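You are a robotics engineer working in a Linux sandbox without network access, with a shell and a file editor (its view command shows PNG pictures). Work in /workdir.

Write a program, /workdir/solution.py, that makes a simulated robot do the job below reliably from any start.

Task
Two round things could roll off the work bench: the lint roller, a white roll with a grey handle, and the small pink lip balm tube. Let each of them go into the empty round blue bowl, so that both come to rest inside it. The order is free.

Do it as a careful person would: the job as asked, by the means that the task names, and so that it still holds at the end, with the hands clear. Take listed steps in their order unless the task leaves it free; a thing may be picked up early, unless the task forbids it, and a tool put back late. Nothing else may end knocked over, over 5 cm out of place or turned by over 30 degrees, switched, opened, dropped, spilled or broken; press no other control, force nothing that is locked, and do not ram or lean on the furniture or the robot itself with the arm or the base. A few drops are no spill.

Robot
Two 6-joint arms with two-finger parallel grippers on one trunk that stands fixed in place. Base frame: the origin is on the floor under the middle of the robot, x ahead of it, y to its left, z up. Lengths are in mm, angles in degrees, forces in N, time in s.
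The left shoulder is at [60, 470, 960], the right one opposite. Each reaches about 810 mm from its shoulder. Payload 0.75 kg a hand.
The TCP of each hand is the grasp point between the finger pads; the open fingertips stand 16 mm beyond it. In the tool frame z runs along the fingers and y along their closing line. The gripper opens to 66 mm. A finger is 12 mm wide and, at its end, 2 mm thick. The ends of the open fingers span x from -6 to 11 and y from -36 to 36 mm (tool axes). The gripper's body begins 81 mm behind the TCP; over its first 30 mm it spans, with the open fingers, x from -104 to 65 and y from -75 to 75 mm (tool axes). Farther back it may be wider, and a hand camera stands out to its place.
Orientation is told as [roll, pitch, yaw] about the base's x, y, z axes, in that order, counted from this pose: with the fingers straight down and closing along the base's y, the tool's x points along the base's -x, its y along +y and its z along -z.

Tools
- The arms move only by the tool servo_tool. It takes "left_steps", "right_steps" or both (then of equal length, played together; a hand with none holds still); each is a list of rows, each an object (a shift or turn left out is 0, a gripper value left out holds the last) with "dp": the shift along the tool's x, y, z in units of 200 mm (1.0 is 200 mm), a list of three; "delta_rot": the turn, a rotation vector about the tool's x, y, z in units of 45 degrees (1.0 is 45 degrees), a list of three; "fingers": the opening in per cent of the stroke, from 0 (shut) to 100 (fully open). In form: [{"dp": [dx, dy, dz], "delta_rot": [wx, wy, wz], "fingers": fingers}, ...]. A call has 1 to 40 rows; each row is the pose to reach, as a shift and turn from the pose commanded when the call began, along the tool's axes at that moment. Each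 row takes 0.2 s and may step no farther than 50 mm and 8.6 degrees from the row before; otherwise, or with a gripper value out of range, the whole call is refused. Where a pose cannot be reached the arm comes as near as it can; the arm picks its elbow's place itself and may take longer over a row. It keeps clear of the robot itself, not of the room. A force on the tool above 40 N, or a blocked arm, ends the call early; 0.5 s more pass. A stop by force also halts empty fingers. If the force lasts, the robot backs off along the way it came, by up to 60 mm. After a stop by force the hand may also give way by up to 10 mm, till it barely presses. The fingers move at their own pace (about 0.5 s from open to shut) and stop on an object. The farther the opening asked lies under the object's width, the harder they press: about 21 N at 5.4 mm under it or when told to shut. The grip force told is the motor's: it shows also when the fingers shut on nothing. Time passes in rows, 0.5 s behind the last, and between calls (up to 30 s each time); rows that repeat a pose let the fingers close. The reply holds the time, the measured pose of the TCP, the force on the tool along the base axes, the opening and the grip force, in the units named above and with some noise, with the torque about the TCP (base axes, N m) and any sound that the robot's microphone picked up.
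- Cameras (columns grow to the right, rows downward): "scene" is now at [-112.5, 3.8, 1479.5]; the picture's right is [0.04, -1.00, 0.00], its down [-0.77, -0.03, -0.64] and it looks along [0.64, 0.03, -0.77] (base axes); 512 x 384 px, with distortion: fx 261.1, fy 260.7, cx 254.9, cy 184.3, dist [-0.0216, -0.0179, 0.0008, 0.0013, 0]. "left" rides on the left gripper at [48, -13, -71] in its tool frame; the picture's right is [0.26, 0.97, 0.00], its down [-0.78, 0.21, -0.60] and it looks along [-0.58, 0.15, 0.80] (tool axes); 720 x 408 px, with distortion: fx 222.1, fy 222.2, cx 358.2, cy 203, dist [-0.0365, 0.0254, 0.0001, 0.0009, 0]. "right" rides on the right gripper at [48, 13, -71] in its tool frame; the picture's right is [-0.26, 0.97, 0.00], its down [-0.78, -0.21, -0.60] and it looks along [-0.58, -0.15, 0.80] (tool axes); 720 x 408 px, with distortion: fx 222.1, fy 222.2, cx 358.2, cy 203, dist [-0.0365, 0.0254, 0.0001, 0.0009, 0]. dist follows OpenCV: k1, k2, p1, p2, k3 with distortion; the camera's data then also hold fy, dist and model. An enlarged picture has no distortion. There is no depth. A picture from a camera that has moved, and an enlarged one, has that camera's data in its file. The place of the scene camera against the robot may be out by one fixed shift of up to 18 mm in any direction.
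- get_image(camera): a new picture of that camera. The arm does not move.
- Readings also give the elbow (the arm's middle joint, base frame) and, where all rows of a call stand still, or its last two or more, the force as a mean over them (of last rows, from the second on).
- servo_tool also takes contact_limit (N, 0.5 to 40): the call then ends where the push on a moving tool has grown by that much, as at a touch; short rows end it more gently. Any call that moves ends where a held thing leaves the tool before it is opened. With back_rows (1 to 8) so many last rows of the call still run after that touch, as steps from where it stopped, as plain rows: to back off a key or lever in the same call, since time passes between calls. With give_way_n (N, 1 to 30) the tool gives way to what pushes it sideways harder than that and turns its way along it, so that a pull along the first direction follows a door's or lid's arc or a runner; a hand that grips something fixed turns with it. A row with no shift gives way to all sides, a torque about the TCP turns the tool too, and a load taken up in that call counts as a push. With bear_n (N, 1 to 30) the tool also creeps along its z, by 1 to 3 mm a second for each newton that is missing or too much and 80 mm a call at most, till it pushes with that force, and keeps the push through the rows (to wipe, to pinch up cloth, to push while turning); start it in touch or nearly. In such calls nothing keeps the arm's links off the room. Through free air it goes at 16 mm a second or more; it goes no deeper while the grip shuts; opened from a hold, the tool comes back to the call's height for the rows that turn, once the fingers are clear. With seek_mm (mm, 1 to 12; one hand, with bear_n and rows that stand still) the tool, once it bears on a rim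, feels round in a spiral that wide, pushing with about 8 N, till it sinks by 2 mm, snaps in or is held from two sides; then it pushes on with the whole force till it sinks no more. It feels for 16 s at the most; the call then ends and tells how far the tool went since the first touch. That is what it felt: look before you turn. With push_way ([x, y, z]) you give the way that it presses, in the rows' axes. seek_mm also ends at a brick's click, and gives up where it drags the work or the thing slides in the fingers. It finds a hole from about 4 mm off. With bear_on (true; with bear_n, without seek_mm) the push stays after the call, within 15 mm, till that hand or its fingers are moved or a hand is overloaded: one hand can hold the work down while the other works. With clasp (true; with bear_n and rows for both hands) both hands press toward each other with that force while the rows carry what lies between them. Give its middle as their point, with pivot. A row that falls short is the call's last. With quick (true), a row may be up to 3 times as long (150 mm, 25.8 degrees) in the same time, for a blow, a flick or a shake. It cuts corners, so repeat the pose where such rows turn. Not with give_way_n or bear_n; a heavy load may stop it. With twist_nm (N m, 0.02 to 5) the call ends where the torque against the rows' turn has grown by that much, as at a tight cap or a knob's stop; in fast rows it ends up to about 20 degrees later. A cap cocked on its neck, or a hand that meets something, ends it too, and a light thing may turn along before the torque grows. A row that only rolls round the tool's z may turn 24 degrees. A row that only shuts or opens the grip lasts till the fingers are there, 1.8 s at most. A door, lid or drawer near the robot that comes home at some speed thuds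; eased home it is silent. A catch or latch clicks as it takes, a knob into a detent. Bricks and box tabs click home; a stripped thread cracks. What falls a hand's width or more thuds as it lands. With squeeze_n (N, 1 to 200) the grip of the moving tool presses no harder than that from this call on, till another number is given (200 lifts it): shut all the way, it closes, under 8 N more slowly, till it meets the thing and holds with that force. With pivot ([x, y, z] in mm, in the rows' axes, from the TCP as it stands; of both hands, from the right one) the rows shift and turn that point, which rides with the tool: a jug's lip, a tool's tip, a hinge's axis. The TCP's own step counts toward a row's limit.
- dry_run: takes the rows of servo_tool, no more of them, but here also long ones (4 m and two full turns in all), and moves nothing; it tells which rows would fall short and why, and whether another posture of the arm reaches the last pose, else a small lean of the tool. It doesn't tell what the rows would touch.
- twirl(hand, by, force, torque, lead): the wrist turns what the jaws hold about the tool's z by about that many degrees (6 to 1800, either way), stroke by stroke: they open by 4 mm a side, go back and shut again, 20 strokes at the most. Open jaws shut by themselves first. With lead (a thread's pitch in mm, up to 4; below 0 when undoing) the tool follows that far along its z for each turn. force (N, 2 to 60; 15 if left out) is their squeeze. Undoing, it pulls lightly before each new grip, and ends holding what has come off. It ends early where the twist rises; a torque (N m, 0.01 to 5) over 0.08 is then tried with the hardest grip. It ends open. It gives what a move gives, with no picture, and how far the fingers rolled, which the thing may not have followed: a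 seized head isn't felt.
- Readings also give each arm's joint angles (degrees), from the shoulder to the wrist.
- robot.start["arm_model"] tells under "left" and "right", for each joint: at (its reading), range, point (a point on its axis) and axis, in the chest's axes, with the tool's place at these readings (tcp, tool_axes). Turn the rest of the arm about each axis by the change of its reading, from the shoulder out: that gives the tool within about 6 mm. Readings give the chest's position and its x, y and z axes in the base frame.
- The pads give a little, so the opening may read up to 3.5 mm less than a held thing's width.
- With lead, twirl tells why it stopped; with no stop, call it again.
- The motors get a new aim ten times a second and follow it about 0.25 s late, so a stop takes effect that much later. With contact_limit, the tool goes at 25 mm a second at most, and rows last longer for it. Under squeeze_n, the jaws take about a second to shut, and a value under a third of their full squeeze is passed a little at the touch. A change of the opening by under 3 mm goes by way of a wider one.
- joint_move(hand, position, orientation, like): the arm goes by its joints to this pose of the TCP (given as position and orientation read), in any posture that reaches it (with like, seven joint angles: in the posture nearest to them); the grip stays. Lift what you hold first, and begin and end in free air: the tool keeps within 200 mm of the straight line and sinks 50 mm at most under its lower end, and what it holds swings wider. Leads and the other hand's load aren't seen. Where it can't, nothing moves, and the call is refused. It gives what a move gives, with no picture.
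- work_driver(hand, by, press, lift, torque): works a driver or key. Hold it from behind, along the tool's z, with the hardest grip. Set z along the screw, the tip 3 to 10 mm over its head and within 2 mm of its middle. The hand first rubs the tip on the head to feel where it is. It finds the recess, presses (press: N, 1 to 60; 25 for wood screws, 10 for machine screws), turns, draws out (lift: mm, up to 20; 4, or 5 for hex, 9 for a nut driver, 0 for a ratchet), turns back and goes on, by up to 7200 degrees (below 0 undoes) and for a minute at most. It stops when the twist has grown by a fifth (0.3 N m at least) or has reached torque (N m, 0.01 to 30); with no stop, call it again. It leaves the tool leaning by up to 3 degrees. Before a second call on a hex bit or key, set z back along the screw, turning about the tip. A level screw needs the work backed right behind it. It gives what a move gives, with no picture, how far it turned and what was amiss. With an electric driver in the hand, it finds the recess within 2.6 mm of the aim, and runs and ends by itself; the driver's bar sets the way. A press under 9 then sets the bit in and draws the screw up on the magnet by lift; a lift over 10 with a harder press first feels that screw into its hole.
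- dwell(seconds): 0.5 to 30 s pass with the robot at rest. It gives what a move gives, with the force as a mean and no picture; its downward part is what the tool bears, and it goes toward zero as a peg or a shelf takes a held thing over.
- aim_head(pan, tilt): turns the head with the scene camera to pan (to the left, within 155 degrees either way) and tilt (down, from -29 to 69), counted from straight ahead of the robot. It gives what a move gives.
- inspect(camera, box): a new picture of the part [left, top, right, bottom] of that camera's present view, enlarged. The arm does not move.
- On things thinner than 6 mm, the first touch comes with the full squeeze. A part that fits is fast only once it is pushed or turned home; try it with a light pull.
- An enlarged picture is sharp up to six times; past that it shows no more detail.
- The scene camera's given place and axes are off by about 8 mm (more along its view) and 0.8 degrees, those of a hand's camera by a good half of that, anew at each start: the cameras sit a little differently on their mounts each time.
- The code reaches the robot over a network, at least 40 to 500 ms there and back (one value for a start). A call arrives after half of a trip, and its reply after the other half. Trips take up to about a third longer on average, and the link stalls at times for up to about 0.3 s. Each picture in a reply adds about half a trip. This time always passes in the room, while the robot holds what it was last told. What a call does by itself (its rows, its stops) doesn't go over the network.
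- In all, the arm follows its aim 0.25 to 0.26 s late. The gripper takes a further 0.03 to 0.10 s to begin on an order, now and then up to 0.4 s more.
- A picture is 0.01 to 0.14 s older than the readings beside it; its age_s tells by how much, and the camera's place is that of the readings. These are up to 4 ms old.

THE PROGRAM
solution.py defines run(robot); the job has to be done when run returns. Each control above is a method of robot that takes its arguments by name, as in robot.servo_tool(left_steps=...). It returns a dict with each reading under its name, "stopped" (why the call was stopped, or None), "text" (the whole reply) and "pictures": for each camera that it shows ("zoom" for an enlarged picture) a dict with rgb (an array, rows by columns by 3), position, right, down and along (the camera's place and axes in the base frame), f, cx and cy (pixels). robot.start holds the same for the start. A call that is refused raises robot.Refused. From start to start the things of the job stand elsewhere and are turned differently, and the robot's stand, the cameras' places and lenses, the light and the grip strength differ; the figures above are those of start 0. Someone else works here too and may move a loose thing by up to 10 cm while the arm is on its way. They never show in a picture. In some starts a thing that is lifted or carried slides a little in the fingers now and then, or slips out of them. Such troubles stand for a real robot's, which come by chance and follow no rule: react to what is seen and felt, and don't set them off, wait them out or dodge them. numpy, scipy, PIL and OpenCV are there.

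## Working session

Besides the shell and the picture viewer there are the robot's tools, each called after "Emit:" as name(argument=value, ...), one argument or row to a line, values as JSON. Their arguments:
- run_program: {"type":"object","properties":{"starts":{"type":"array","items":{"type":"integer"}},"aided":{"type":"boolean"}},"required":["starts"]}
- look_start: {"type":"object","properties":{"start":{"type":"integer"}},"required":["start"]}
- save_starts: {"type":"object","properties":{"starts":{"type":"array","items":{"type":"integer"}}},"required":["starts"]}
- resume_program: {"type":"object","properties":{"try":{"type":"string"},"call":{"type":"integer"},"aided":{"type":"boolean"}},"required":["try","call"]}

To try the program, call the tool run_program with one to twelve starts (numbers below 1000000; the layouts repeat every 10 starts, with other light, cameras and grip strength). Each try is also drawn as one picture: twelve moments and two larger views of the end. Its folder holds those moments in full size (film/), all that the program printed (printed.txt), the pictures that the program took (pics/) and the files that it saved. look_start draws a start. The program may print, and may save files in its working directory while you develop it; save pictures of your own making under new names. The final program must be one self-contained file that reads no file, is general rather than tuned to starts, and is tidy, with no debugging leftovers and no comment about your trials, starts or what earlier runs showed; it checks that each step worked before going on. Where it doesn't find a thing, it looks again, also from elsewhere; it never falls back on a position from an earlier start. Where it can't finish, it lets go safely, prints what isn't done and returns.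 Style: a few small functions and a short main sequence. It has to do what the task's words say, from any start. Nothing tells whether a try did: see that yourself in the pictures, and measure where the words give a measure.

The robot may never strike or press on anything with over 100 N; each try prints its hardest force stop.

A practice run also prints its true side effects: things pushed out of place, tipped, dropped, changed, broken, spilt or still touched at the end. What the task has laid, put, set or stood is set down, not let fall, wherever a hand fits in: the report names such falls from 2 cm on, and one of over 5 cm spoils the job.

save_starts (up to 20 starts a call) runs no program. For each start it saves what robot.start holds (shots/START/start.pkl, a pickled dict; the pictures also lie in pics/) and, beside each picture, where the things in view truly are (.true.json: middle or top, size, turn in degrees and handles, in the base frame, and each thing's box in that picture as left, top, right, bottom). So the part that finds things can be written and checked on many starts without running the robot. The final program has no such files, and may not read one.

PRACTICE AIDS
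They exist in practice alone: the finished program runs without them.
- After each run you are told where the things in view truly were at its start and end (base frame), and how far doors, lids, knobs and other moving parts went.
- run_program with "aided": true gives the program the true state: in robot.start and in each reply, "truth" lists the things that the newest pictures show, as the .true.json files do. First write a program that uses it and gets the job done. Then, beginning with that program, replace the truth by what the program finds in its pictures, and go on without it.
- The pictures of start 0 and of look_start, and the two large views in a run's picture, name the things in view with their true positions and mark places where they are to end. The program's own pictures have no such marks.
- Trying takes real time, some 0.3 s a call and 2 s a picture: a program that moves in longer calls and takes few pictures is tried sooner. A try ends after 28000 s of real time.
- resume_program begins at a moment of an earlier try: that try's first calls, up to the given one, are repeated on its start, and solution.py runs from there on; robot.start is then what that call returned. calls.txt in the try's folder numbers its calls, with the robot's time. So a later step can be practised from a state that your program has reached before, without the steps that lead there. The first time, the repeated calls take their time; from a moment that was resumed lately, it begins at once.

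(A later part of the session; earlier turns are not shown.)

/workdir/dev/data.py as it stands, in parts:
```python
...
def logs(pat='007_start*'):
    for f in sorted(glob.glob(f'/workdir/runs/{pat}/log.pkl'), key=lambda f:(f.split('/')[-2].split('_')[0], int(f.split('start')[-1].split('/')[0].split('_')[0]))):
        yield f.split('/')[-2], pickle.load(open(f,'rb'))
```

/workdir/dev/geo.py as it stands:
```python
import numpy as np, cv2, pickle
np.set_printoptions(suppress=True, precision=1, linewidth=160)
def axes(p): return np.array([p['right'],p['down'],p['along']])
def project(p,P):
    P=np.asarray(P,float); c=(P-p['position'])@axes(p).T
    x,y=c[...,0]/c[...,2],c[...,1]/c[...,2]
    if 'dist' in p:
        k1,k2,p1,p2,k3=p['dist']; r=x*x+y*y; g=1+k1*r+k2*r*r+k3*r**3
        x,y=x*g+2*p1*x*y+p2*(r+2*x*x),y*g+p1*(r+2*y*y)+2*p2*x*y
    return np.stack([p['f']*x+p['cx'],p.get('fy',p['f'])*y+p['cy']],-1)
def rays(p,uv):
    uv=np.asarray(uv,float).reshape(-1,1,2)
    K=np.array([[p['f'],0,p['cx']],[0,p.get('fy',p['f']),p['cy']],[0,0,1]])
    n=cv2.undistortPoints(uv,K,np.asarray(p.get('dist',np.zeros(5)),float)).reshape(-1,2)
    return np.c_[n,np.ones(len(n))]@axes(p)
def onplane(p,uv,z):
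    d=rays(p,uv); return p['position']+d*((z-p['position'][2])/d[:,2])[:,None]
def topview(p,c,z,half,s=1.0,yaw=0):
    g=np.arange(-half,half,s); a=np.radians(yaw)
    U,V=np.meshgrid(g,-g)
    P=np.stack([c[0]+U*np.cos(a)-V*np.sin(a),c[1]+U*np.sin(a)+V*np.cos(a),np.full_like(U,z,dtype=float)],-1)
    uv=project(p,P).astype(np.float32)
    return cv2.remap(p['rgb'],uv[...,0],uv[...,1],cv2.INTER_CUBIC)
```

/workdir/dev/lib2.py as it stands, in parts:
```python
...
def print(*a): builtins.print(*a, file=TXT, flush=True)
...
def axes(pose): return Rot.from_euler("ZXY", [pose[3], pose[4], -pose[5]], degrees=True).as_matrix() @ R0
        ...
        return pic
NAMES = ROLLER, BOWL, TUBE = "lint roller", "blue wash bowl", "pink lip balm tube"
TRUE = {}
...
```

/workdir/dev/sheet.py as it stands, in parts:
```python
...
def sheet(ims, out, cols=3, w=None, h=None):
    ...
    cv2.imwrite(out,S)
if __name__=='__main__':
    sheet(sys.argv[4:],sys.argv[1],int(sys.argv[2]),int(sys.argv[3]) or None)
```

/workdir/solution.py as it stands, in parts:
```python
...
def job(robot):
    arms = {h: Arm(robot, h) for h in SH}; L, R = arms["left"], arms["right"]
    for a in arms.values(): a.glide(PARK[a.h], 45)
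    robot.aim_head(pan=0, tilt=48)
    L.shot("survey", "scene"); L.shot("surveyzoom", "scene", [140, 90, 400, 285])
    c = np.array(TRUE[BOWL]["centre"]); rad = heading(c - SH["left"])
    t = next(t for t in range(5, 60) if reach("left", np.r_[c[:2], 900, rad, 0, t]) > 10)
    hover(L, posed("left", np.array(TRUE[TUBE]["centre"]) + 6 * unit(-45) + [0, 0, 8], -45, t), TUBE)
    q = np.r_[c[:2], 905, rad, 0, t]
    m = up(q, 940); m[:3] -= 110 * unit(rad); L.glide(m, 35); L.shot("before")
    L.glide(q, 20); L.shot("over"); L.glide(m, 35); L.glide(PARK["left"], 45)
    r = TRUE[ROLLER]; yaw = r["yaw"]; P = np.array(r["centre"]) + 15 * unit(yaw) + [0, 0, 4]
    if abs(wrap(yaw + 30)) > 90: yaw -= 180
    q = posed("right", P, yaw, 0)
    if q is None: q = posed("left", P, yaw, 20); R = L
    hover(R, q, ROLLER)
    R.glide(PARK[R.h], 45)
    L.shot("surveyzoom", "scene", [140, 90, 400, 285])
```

View /workdir/pics/a.png

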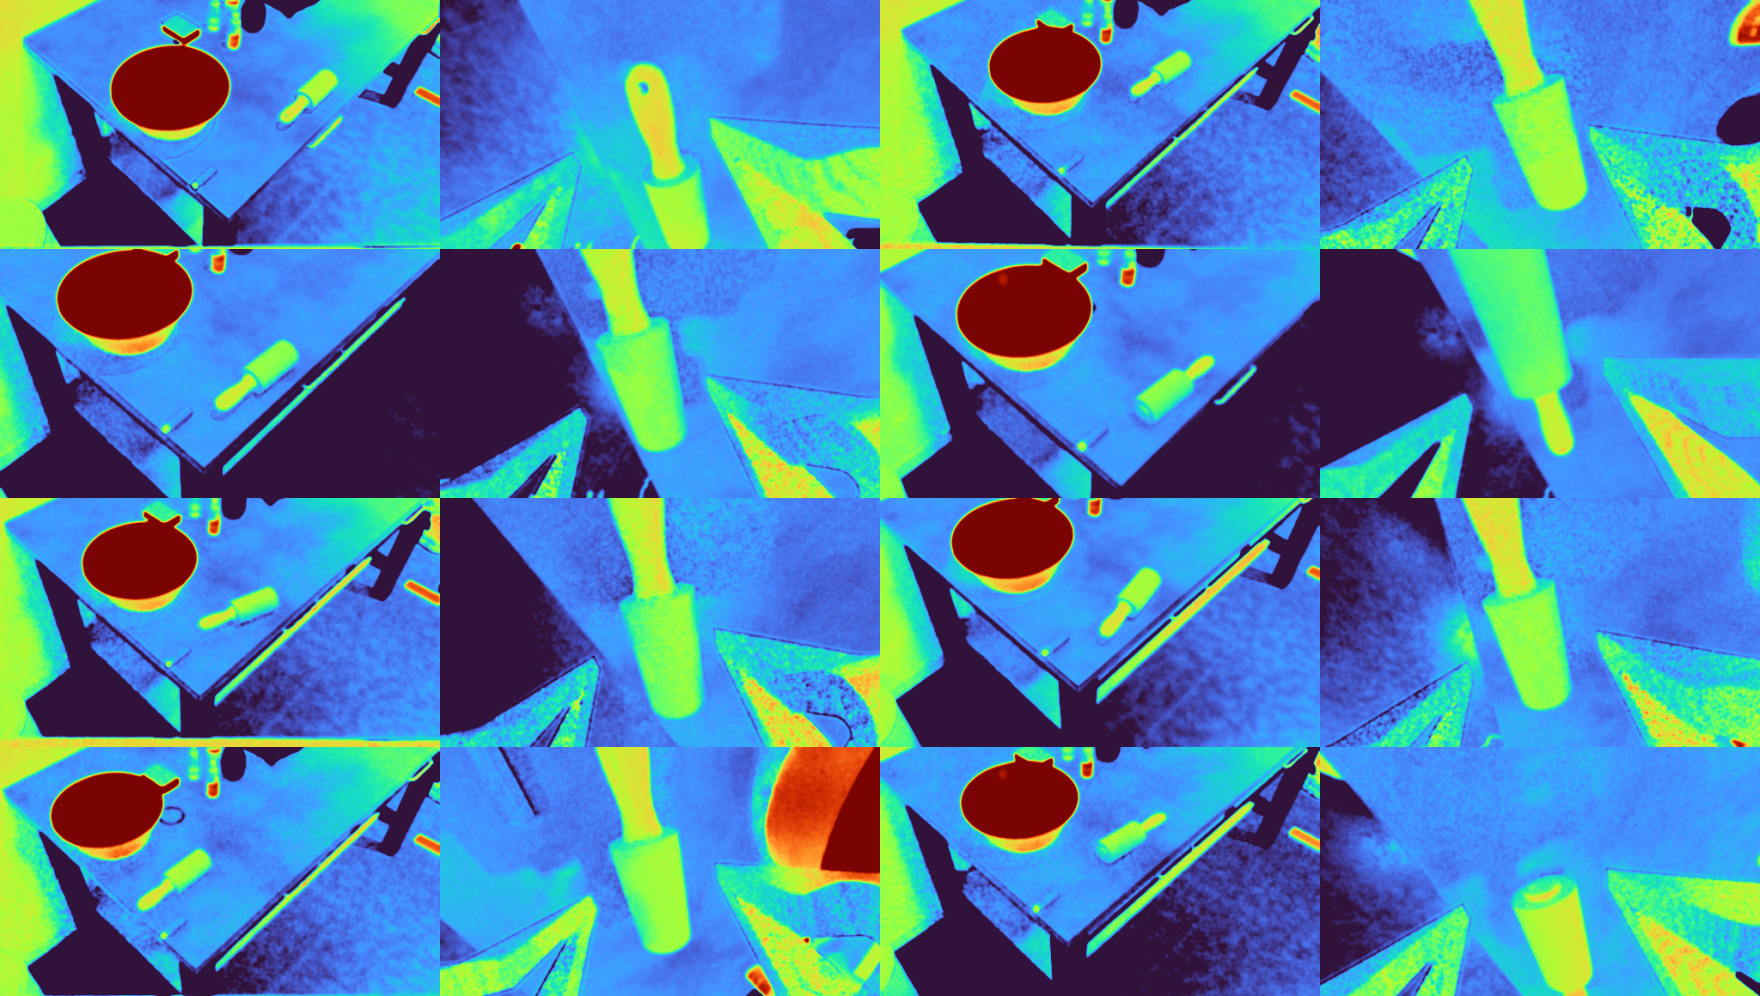

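```bash
cd /workdir; python3 - <<'E'
import sys; sys.path.insert(0,'dev')
from geo import *; from sheet import sheet; from data import logs
import lib2, pickle
# fingers: brightest of several pictures, for many starts
ims=[]
for n,L in list(logs())[:6]:
    P=[e for e in L if e['cam']=='left']
    m=np.max([e['pic']['rgb'] for e in P],0)
    e=P[0]; A=lib2.axes(e['pose']); T=e['pose'][:3]
    im=cv2.resize((255*(m/255)**.7).astype(np.uint8)[100:300,200:540,::-1],None,fx=1.6,fy=1.6,interpolation=cv2.INTER_CUBIC)
    for s in (-1,1):
        for x,y,z in ((-6,33,16),(11,33,16),(11,36,16),(-6,36,16),(0,33,0)):
            u,v=project(e['pic'],T+A@[x,s*y,z]); cv2.circle(im,(int((u-200+.5)*1.6),int((v-100+.5)*1.6)),2,(0,0,255),-1)
    ims.append(im)
sheet(ims,'pics/a.png',3)
E
```

```text
(no output)
```

View /workdir/pics/a.png

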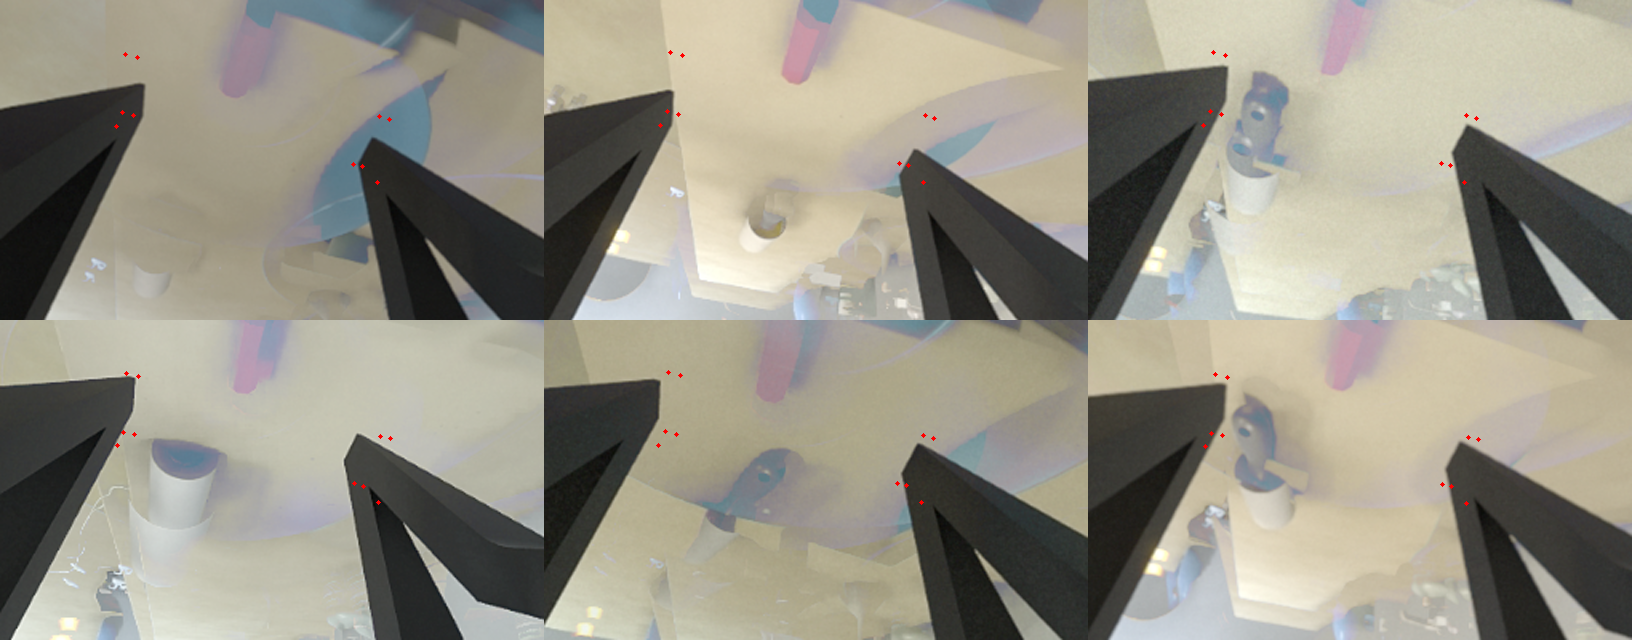

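```bash
cd /workdir; python3 - <<'E'
import sys; sys.path.insert(0,'dev')
from geo import *; from sheet import sheet; from data import logs
import lib2, pickle
from scipy.optimize import minimize, least_squares
# corner points of the finger outlines, per start and hand
D=[]
for n,L in logs():
  for cam in ('left','right'):
    P=[e for e in L if e['cam']==cam]
    if not P: continue
    e=P[0]; p=e['pic']; A=lib2.axes(e['pose']); T=e['pose'][:3]
    K=np.array([[p['f'],0,p['cx']],[0,p['fy'],p['cy']],[0,0,1]])
    m=cv2.undistort(np.max([e['pic']['rgb'] for e in P],0),K,p['dist']).mean(-1)
    D.append(dict(n=n,cam=cam,K=K,pos=A.T@(p['position']-T),ax=axes(p)@A,g=m,gap=e['gap']))
def pr(d,P,off):
    c=(P-d['pos']-off)@d['ax'].T; return (c@d['K'].T)[:,:2]/c[:,2:]
def finger(m,s):
    x0,x1,xa,xb,t0,t=m
    return np.array([(x,s*y,16) for x in (x0,x1) for y in (33,33+t0)]+[(x,s*y,-25) for x in (xa,xb) for y in (33,33+t)],float)
for d in D:
    win=np.zeros(d['g'].shape,np.uint8)
    for u,v in pr(d,np.array([[0,-33,10],[0,33,10.]]),0): cv2.circle(win,(int(u),int(v)),55,1,-1)
    g=d['g']; lo,hi=np.percentile(g[win>0],[12,70]); d['e']=(np.clip(((lo+hi)/2-g)/(hi-lo)*4,-1,1)*win).astype(np.float32)[80:280,180:540]
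def score(d,m,off):
    M=np.zeros(d['e'].shape,np.uint8)
    for s in (-1,1): cv2.fillConvexPoly(M,cv2.convexHull(((pr(d,finger(m,s),off)-[180,80])*16).astype(np.int32)),1,8,4)
    return float((d['e']*M).sum())
def nm(f,x,st): return minimize(f,x,method='Nelder-Mead',options=dict(initial_simplex=np.vstack([x,x+np.diag(st)]),xatol=.05,fatol=1,maxfev=400)).x
m=np.array([-3,6.5,-18,20,2,14.]); O=np.zeros((len(D),3))
for it in range(4):
    for i,d in enumerate(D): O[i]=nm(lambda o:-score(d,m,o),O[i],[2,2,2])
    print('mean',O.mean(0),'sd',O.std(0)); 
    O-=O.mean(0)*[1,0,1]
    m=nm(lambda m:-sum(score(d,m,o) for d,o in zip(D,O)),m,[1,1,2,2,1,2]); print(m)
for i,d in enumerate(D):
    O[i]=nm(lambda o:-score(d,m,o),np.zeros(3),[3,3,3]); print(d['cam'][0],O[i],round(score(d,m,O[i])/np.maximum(d['e'],0).sum(),2),end='; ')
E
```

```text
mean [-2.6  0.5  4.1] sd [3.9 3.1 3.6]
[-0.8  8.6 -8.8 18.4  0.7 15.6]
mean [-0.1  0.5  0.3] sd [3.7 3.1 4.3]
[-0.9  8.5 -8.4 18.1  1.2 15.8]
mean [-0.1  0.5  0.2] sd [3.7 3.1 4.4]
[-0.8  8.5 -8.4 17.9  1.4 16.1]
mean [-0.   0.5  0.1] sd [3.7 3.1 4.3]
[-0.8  8.6 -8.5 17.9  1.4 15.9]
l [ 5.3 -1.7 -1.2] 0.98; r [-4.3  4.2  4.3] 0.88; l [6.1 0.9 3.7] 0.99; r [ 2.3  3.2 -3.5] 0.98; l [-0.1 -0.8  1. ] 0.99; r [ 1.4  5.2 -0.3] 0.98; l [ 2.   3.2 -7.7] 0.98; r [-5.4 -2.6  1. ] 0.95; l [-2.1  3.4  5.7] 1.0; r [ 6.2  1.2 -4.5] 0.99; l [ 0.6  0.8 -1.8] 0.99; r [4.  1.3 3. ] 0.93; l [ 6.6 -2.8  3.9] 0.98; r [-0.8  0.  -4.4] 0.94; l [-0.4 -0.5 -0.7] 0.99; r [-2.8 -1.   8.7] 0.99; l [-2.8 -3.   2.5] 0.98; r [-2.7  5.1 -4.6] 0.91; l [-2.  -1.4  6.3] 0.98; r [-2.2 -6.5  5.7] 0.98; l [-3.2  6.5 -0. ] 0.99; r [-5.9  1.3  1.1] 0.98; l [ 2.6 -1.  -4.9] 0.99; r [-4.1 -3.9 -6.7] 0.91; 
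```

```bash
cd /workdir; cat > dev/p1_vision.py <<'E'
"""Lay the lip balm tube and the lint roller in the blue bowl.

The head camera finds the things; the camera of the working hand then guides the fingers. A thing
that the arm at the bowl cannot take is first set down for it by the other arm.
Lengths are in mm and angles in degrees, in the base frame.
"""
from collections import namedtuple

import cv2
import numpy as np
from scipy.optimize import minimize
from scipy.spatial.transform import Rotation

BENCH = 760.0
RIM, RIM_RADIUS, FOOT_RADIUS = BENCH + 93, 123.0, 82.0
SHOULDER = {"left": np.array([60.0, 470, 960]), "right": np.array([60.0, -470, 960])}
OPEN = 66.0
CELL = 2.5
PLAN = np.stack(np.meshgrid(np.arange(150, 950, CELL), np.arange(-650, 650, CELL)), -1)


class Setback(Exception):
    """A step did not work; the scene has to be looked at anew."""


# ---------------------------------------------------------------- shapes

def wrap(angle):
    return (angle + 180) % 360 - 180


def unit(angle):
    return np.array([np.cos(np.radians(angle)), np.sin(np.radians(angle)), 0])


def heading(vector):
    return np.degrees(np.arctan2(vector[1], vector[0]))


def ramp(value, low, high):
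    return np.clip((value - low) / (high - low), 0, 1)


def rod(*rings):
    """Points of a convex round part that lies along x, from its (x, radius) rings."""
    return np.array([(x, *r * unit(a)[:2]) for x, r in rings for a in range(0, 360, 20)])


def disc(radius, z):
    return np.array([radius * unit(a) + [0, 0, z] for a in range(0, 360, 6)])


def finger_end(side):
    """Points of the end of an open finger, in the tool frame."""
    tip = [(x, side * y, 16) for x in (-0.8, 8.6) for y in (33, 34.4)]
    return np.array(tip + [(x, side * y, -25) for x in (-8.5, 18) for y in (33, 49)])


# Each colour test gives +1 where a pixel looks like the thing, -1 where not, 0 where unsure.
def looks_pink(view):
    return (2 * ramp(view.red, 0.1, 0.26) * ramp(view.blue, -0.28, -0.18) - 1) * view.lit


def looks_colourless(view):
    bluer = ramp(view.blue, 0.04, 0.12) * ramp(view.blue, 0.55, 0.42)
    return (2 * bluer * ramp(view.red, 0.12, 0.06) - 1) * view.lit


def looks_blue(view):
    return ramp(view.blue, 0.35, 0.55) - ramp(view.blue, 0.14, 0.06) * view.lit


# parts: convex point sets round the point where the thing is gripped; height: that point's z.
Thing = namedtuple("Thing", "name parts height colour")
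TUBE = Thing("lip balm tube", [rod((-25, 10), (25, 10))], BENCH + 10, looks_pink)
ROLLER = Thing("lint roller", [rod((-24, 25.5), (76, 25.5)),
                               rod((-24, 12.5), (-88, 14), (-100, 10), (-106, 3))],
               BENCH + 25.5, looks_colourless)
BOWL = Thing("blue bowl", [np.vstack([disc(RIM_RADIUS, 0), disc(FOOT_RADIUS, BENCH - RIM)])],
             RIM, looks_blue)


def placed(thing, spot):
    """The thing's parts at a spot (x, y, yaw) on the bench."""
    turn = np.array([unit(spot[2]), unit(spot[2] + 90), [0, 0, 1]])
    return [part @ turn + [spot[0], spot[1], thing.height] for part in thing.parts]


# ---------------------------------------------------------------- seeing

def fill(shape, outlines):
    mask = np.zeros(shape[:2], np.uint8)
    for points in outlines:
        hull = cv2.convexHull((np.clip(points, -2e4, 2e4) * 16).round().astype(np.int32))
        cv2.fillConvexPoly(mask, hull, 1, cv2.LINE_8, 4)
    return mask


def best(score, start, steps):
    """The parameters near start with the highest score."""
    start = np.array(start, float)
    for scale in (1, 0.4):
        simplex = np.vstack([start, start + scale * np.diag(steps)])
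        start = minimize(lambda x: -score(x), start, method="Nelder-Mead", options=dict(
            initial_simplex=simplex, xatol=0.15, fatol=2, maxfev=300)).x
    return start


class View:
    """An undistorted picture with its camera, and its colours relative to those of the bench."""

    def __init__(self, picture, about):
        self.position = np.array(picture["position"], float)
        self.axes = np.array([picture["right"], picture["down"], picture["along"]])
        self.lens = np.array([[picture["f"], 0, picture["cx"]],
                              [0, picture.get("fy", picture["f"]), picture["cy"]], [0, 0, 1]])
        rgb = cv2.undistort(picture["rgb"], self.lens, np.array(picture.get("dist", np.zeros(5))))
        smooth = cv2.GaussianBlur(rgb.astype(np.float32), (0, 0), 1.0)
        r, g, b = np.log(smooth + 4).transpose(2, 0, 1)
        self.grey, blue, red = smooth.mean(-1), b - (r + g) / 2, r - g
        near = self.paint([disc(220, BENCH) + [about[0], about[1], 0]]) > 0
        bench = near & (blue < 0.15) if (near & (blue < 0.15)).sum() > 500 else self.grey >= 0
        level = np.percentile(self.grey[bench], 90)
        bench &= self.grey >= 0.4 * level
        self.blue, self.red = blue - np.median(blue[bench]), red - np.median(red[bench])
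        self.lit = ramp(self.grey / level, 0.22, 0.32)

    def project(self, points):
        seen = (points - self.position) @ (self.lens @ self.axes).T
        return seen[..., :2] / np.maximum(seen[..., 2:], 5)

    def paint(self, parts):
        return fill(self.grey.shape, [self.project(part) for part in parts])

    def cover(self, evidence, parts):
        return float(np.vdot(evidence, self.paint(parts)))

    def from_above(self, layer, z):
        """A layer of the picture, laid onto the level z of the plan."""
        pixels = self.project(np.dstack([PLAN, np.full(PLAN.shape[:2], z)])).astype(np.float32)
        return cv2.remap(layer.astype(np.float32), pixels, None, cv2.INTER_LINEAR)

    def match(self, evidence, parts):
        """How well an outline stands out, from -1 to 1: like the thing inside, unlike it around."""
        inside = self.paint(parts)
        width = 3 + 2 * int(np.sqrt(inside.sum()) / 8)
        around = cv2.dilate(inside, np.ones((width, width), np.uint8)) - inside
        mean = [np.vdot(evidence, mask) / (np.vdot(abs(evidence), mask) + 0.1 * mask.sum() + 20)
                for mask in (inside, around)]
        return min(mean[0], 0.2 - mean[1])


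def likely_spots(view, thing, evidence, allowed):
    """The places in the allowed part of the plan that look most like the thing."""
    plan, scores = view.from_above(evidence, thing.height), []
    yaws = [0] if thing is BOWL else range(0, 360, 15)
    for yaw in yaws:
        shape = fill((121, 121), [part[:, :2] / CELL + 60 for part in placed(thing, (0, 0, yaw))])
        around = cv2.dilate(shape, np.ones((19, 19))) - cv2.dilate(shape, np.ones((9, 9)))
        scores.append(cv2.filter2D(plan, -1, shape / shape.sum() - 0.6 * around / around.sum()))
    score, which = np.where(allowed, np.max(scores, 0), -9), np.argmax(scores, 0)
    for _ in range(3):
        cell = np.unravel_index(score.argmax(), score.shape)
        yield np.r_[PLAN[cell], yaws[which[cell]]]
        score[within(PLAN[cell], 50)] = -9


def within(centre, radius):
    return np.linalg.norm(PLAN - centre[:2], axis=-1) < radius


def locate(view, thing, allowed, evidence=None):
    """The spot (x, y, yaw) where the thing's outline fits the picture, or None."""
    evidence = thing.colour(view) if evidence is None else evidence
    found, top = None, 0.35
    for spot in likely_spots(view, thing, evidence, allowed):
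        spot = best(lambda s: view.cover(evidence, placed(thing, s)), spot, [8, 8, 8])
        match = view.match(evidence, placed(thing, spot))
        if match > top:
            found, top = spot, match
    locate.top = top
    return found


def mount_shift(views, tcp, axes):
    """How far a hand camera sits off its given place (tool axes), from where it sees the open
    fingers. They are what stays dark in all the views; tcp and axes belong to the last one."""
    view, grey = views[-1], np.max([v.grey for v in views], 0)
    tips = view.project(tcp + np.array([[0, -33, 10], [0, 33, 10]]) @ axes.T)
    window = fill(grey.shape, [disc(55, 0)[:, :2] + tip for tip in tips])
    dark, bright = np.percentile(grey[window > 0], [8, 70])
    evidence = (2 * ramp(grey, 0.45 * bright + 0.55 * dark, 0.25 * bright + 0.75 * dark) - 1) * window
    return best(lambda s: view.cover(evidence, [tcp + (finger_end(k) - s) @ axes.T for k in (-1, 1)]),
                np.zeros(3), [3, 3, 3])


def fit_bowl(view, tcp, start, evidence):
    """The bowl's middle as seen from a hand, whose true slant and height are fitted with it."""
    def outline(x):
        slant = Rotation.from_rotvec([x[3], x[4], 0], degrees=True).as_matrix()
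        return [(part + [0, 0, x[2]] - tcp) @ slant + tcp for part in placed(BOWL, (x[0], x[1], 0))]

    def score(x):
        return view.cover(evidence, outline(x)) - 60 * np.sum((x[2:] / [4, 4, 4]) ** 2)

    x = best(score, np.r_[start[:2], 0, 0, 0], [15, 15, 3, 3, 3])
    return x, view.match(evidence, outline(x)), outline(x)
E
cat > dev/t1.py <<'E'
import sys,time; sys.path.insert(0,'/workdir/dev')
from p1_vision import *; from sheet import sheet; from data import logs
import lib2
np.set_printoptions(suppress=True, precision=1, linewidth=160)
NM={'lint roller':ROLLER,'pink lip balm tube':TUBE,'blue wash bowl':BOWL}
def true_spot(t):
    c=np.array(t['centre'])
    if 'roller' in t['name']: return np.r_[(c+15*unit(t['yaw']))[:2],t['yaw']]
    if 'tube' in t['name']: return np.r_[(c+8*unit(t['yaw']+90))[:2],t['yaw']+90]
    return np.r_[c[:2],0]
def draw(e,v,partss,ev=None):
    p=e['pic']; im=cv2.undistort(p['rgb'],v.lens,np.array(p.get('dist',np.zeros(5))))[...,::-1].copy()
    if ev is not None: im=(im*.6+np.dstack([ev<-.5,ev>.5,0*ev])*90).astype(np.uint8)
    for parts in partss: cv2.drawContours(im,cv2.findContours(v.paint(parts),cv2.RETR_LIST,cv2.CHAIN_APPROX_NONE)[0],-1,(0,0,255),1)
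    return im
if __name__=='__main__':
  ims=[];ib=[]
  for n,L in logs():
    out=n[4:]+' '; t0=time.time()
    e=[e for e in L if e['tag']=='surveyzoom'][0]; v=View(e['pic'],(550,0))
    allowed=within(SHOULDER['left'],800)|within(SHOULDER['right'],800)
    for nm,th in NM.items():
        s=locate(v,th,allowed); d=None if s is None else s-true_spot(e['truth'][nm])
        if d is not None: d[2]=wrap(d[2]*(2 if th is TUBE else 1))/(2 if th is TUBE else 1)*(th is not BOWL)
        out+=f'{nm[0]}{d} {locate.top:.2f} '
    print(out,round(time.time()-t0,1)); out='      '
    for hand in ('left','right'):
        P=[e for e in L if e['cam']==hand]
        if not P: continue
        V=[View(e['pic'],e['pose']) for e in P[:2]]; sh=mount_shift(V,P[1]['pose'][:3],lib2.axes(P[1]['pose'])); out+=f'|{sh} '
        for e in P:
            v=View(e['pic'],e['pose']); v.position+=lib2.axes(e['pose'])@sh
            nm=e['tag'].split(' ',1)[-1]
            if nm in NM:
                th=NM[nm]; ts=true_spot(e['truth'][nm]); s=locate(v,th,within(ts,120))
                d=None if s is None else s-ts
                if d is not None: d[2]=wrap(d[2]*(2 if th is TUBE else 1))/(2 if th is TUBE else 1)
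                out+=f'{nm[0]}{d}{locate.top:.2f} '
                if th is ROLLER and 'low' in e['tag']: ims.append(draw(e,v,[placed(th,s)] if s is not None else [],th.colour(v))[:280,150:570])
            elif 'blue wash bowl' in e['truth']:
                ts=true_spot(e['truth']['blue wash bowl']); ev=looks_blue(v); x,m,o=fit_bowl(v,e['pose'][:3],ts+15,ev); x[:2]-=ts[:2]
                out+=f'b{x}{m:.2f} '; ib.append(draw(e,v,[o],ev))
    print(' '.join(out.split()).replace('[ ','['))
  sheet(ims,'/workdir/pics/a.png',4); sheet(ib[:12],'/workdir/pics/b.png',4,450)
E
python3 dev/t1.py
```

```text
start1 l[11.1 -7.4 -0.2] 0.74 p[1.7 0.  2. ] 0.70 b[6.9 2.5 0. ] 0.90  1.1
|[5.6 -2. -1.1] p[0.6 -0.8 -0.8]0.52 p[-0.8 0.7 -4. ]0.61 b[-6.6 -0.6 -0.4 -1.1 1.5]0.89 b[1.8 14.8 -3.4 3. -1.4]-0.41 |[-4.7 4.1 5. ] l[0.2 1.8 0.1]0.89 l[-1.9 3.6 0.2]0.83
start2 l[ -0.1 -12.4  -1.1] 0.75 p[-0.3 -4.7  1.6] 0.65 b[  6.3 -10.1   0. ] 0.89  1.6
|[5.9 0.5 4.9] pNone0.35 p[6.1 3.3 2.8]0.40 b[-2.4 4.4 -3.3 -1.6 -1.4]0.90 b[-151.6 155.7 0. 0. -0. ]0.00 |[2.3 2.6 -1.7] l[4.1 6.6 3.6]0.87 l[2.2 1.7 4. ]0.88
start3 l[15.2 11.6  1.1] 0.75 p[ 7.5 17.1  2.4] 0.72 b[23.2 22.6  0. ] 0.89  1.2
|[-0.2 -0.8 1.5] pNone0.35 p[5.4 1.5 3.2]0.40 b[-2.6 4.4 -1.2 0.6 -1.2]0.89 b[-131.8 12.7 -0.6 -0.2 0.8]-0.07 |[0.9 4.8 1.1] l[-11.2 9.1 -0.1]0.86 l[-7.1 5.4 -1. ]0.86
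start4 l[ 16.4 -20.3  -0.5] 0.65 p[ 4.1 -9.3  0.2] 0.63 b[  9.9 -10.2  -0. ] 0.89  2.0
|[1.4 3.5 -7.1] p[-10. 10.6 2.3]0.42 p[-5.4 10.4 1. ]0.65 b[-2.2 7.6 -1. 2.3 -3. ]0.88 b[-22.3 13.5 0. 4.8 1.8]0.89 |[-5.5 -2.2 2.4] l[1.8 6.9 3.3]0.88 l[-35.4 40.9 -176.9]0.89
start5 l[14.6 21.7  0.8] 0.65 p[11.7 20.8  2.3] 0.59 b[16.7 18.5  0. ] 0.89  1.6
|[-2.3 3.4 6.5] p[-0.1 -2.5 -2.1]0.47 p[-2.4 0.6 -1.8]0.56 b[-3.4 0.3 -0.4 -0.2 0.5]0.89 b[-212.5 38.6 0. 0. -0. ]0.00 |[5.8 1. -2.7] l[0.3 -1.4 -3.4]0.86 l[1.2 -0.7 -2.5]0.88
start7 l[ 26.6 -16.5   0.8] 0.81 p[ 19.1 -11.3   1.9] 0.70 b[31.8 -8.7  0. ] 0.89  1.4
|[1. 0.6 -1. ] pNone0.35 p[3.2 6.1 0.5]0.38 b[-3. 4.1 -4. -1.6 -1.4]0.89 b[-1.6 28.8 -1. 4.7 -2.2]0.90 |[4.3 1.1 3.9] l[-8.3 -0.2 -0.5]0.87 l[-4.3 -0.7 -0.4]0.88
start8 l[-2.6 -7.2  1.1] 0.81 p[-7.  -5.4  3.8] 0.66 b[-6.  -8.2  0. ] 0.89  1.2
|[6.2 -2.5 5.4] p[10.1 7.1 -0.4]0.47 p[3.2 7. -5.2]0.67 b[-1. 2.7 -3. -3.5 -0.7]0.87 b[-0.7 16. -3. 0.1 -0. ]0.90 |[-0.8 -0.3 -2.7] l[-6.9 -3. -2.9]0.81 l[-2. -2.3 -3.1]0.81
start9 l[ 4.9 -0.8 -0.2] 0.68 p[-5.4 10.   2.2] 0.65 b[ 4.  10.7 -0. ] 0.89  1.6
|[-0.3 -0.6 -0.6] p[-6.9 7.7 -2.4]0.39 p[1.9 -0.3 -0.1]0.42 b[-5.9 -2.8 -2.5 -2.5 1.1]0.90 b[-181. 134.9 -0. -0. -0. ]0.00 |[-3. -1.2 10.3] l[0.9 0.9 2. ]0.90 l[4.3 0.4 2. ]0.90
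start11 l[-17.6   3.8  -0.8] 0.74 p[-14.4   4.1  -1.9] 0.59 b[-15.5   2.   -0. ] 0.88  1.9
|[-2. -3.1 1.4] p[2.5 -2.4 -1.4]0.51 p[0.1 1.1 -3.9]0.66 b[-7. -0.6 -0.2 -1.2 1.5]0.88 b[-188.1 165.6 0. 0. -0. ]0.00 |[-3.2 5.3 -3.9] l[0.5 2.5 -0.1]0.88 l[0.8 0.3 -0.5]0.88
start14 l[ 12.2 -25.2  -0. ] 0.67 p[ -0.  -11.1   0.3] 0.67 b[  8.5 -11.7   0. ] 0.89  1.4
|[-1.5 -1.4 7.2] p[-8.7 10. 3.6]0.38 p[-7. 11.5 1.8]0.65 b[-2.3 9.4 -1.3 2.2 -3.5]0.88 b[-139.8 116.1 0. -0. 0. ]0.00 |[-2.2 -6.3 6.4] l[3.8 6. 3.3]0.89 l[-33.9 40.1 -176.9]0.90
start16 l[12.4 17.4 -0.6] 0.64 p[ 2.  23.5  1.2] 0.66 b[ 8.9 27.4  0. ] 0.89  1.3
|[-2.4 6.5 0.4] p[-3.4 -9.8 -7.2]0.49 p[-0. -12.9 -6.2]0.49 b[-10.2 -10. -0.4 -2.6 3.1]0.89 b[-67.3 54.2 -0.7 2. 0.7]0.35 |[-5.4 2. 1.2] l[6.4 -9.2 -1.2]0.84 l[4. -5.2 -1.1]0.86
start20 l[ 40.1 -24.3  -1. ] 0.75 p[ 31.3 -16.1   0.2] 0.68 b[ 40.1 -15.1   0. ] 0.89  1.5
|[3. -0.5 -3.7] p[-6.5 5.7 -1.1]0.51 p[-3.5 7.1 -1.8]0.74 b[-4. 4.8 -0.5 1.4 -1.7]0.88 b[-9.2 7.1 -1.3 2.6 0.2]0.87 |[-3.9 -4.3 -5.1] l[-2.9 -8.1 0.5]0.87 l[-1.6 -4.7 1. ]0.87
```

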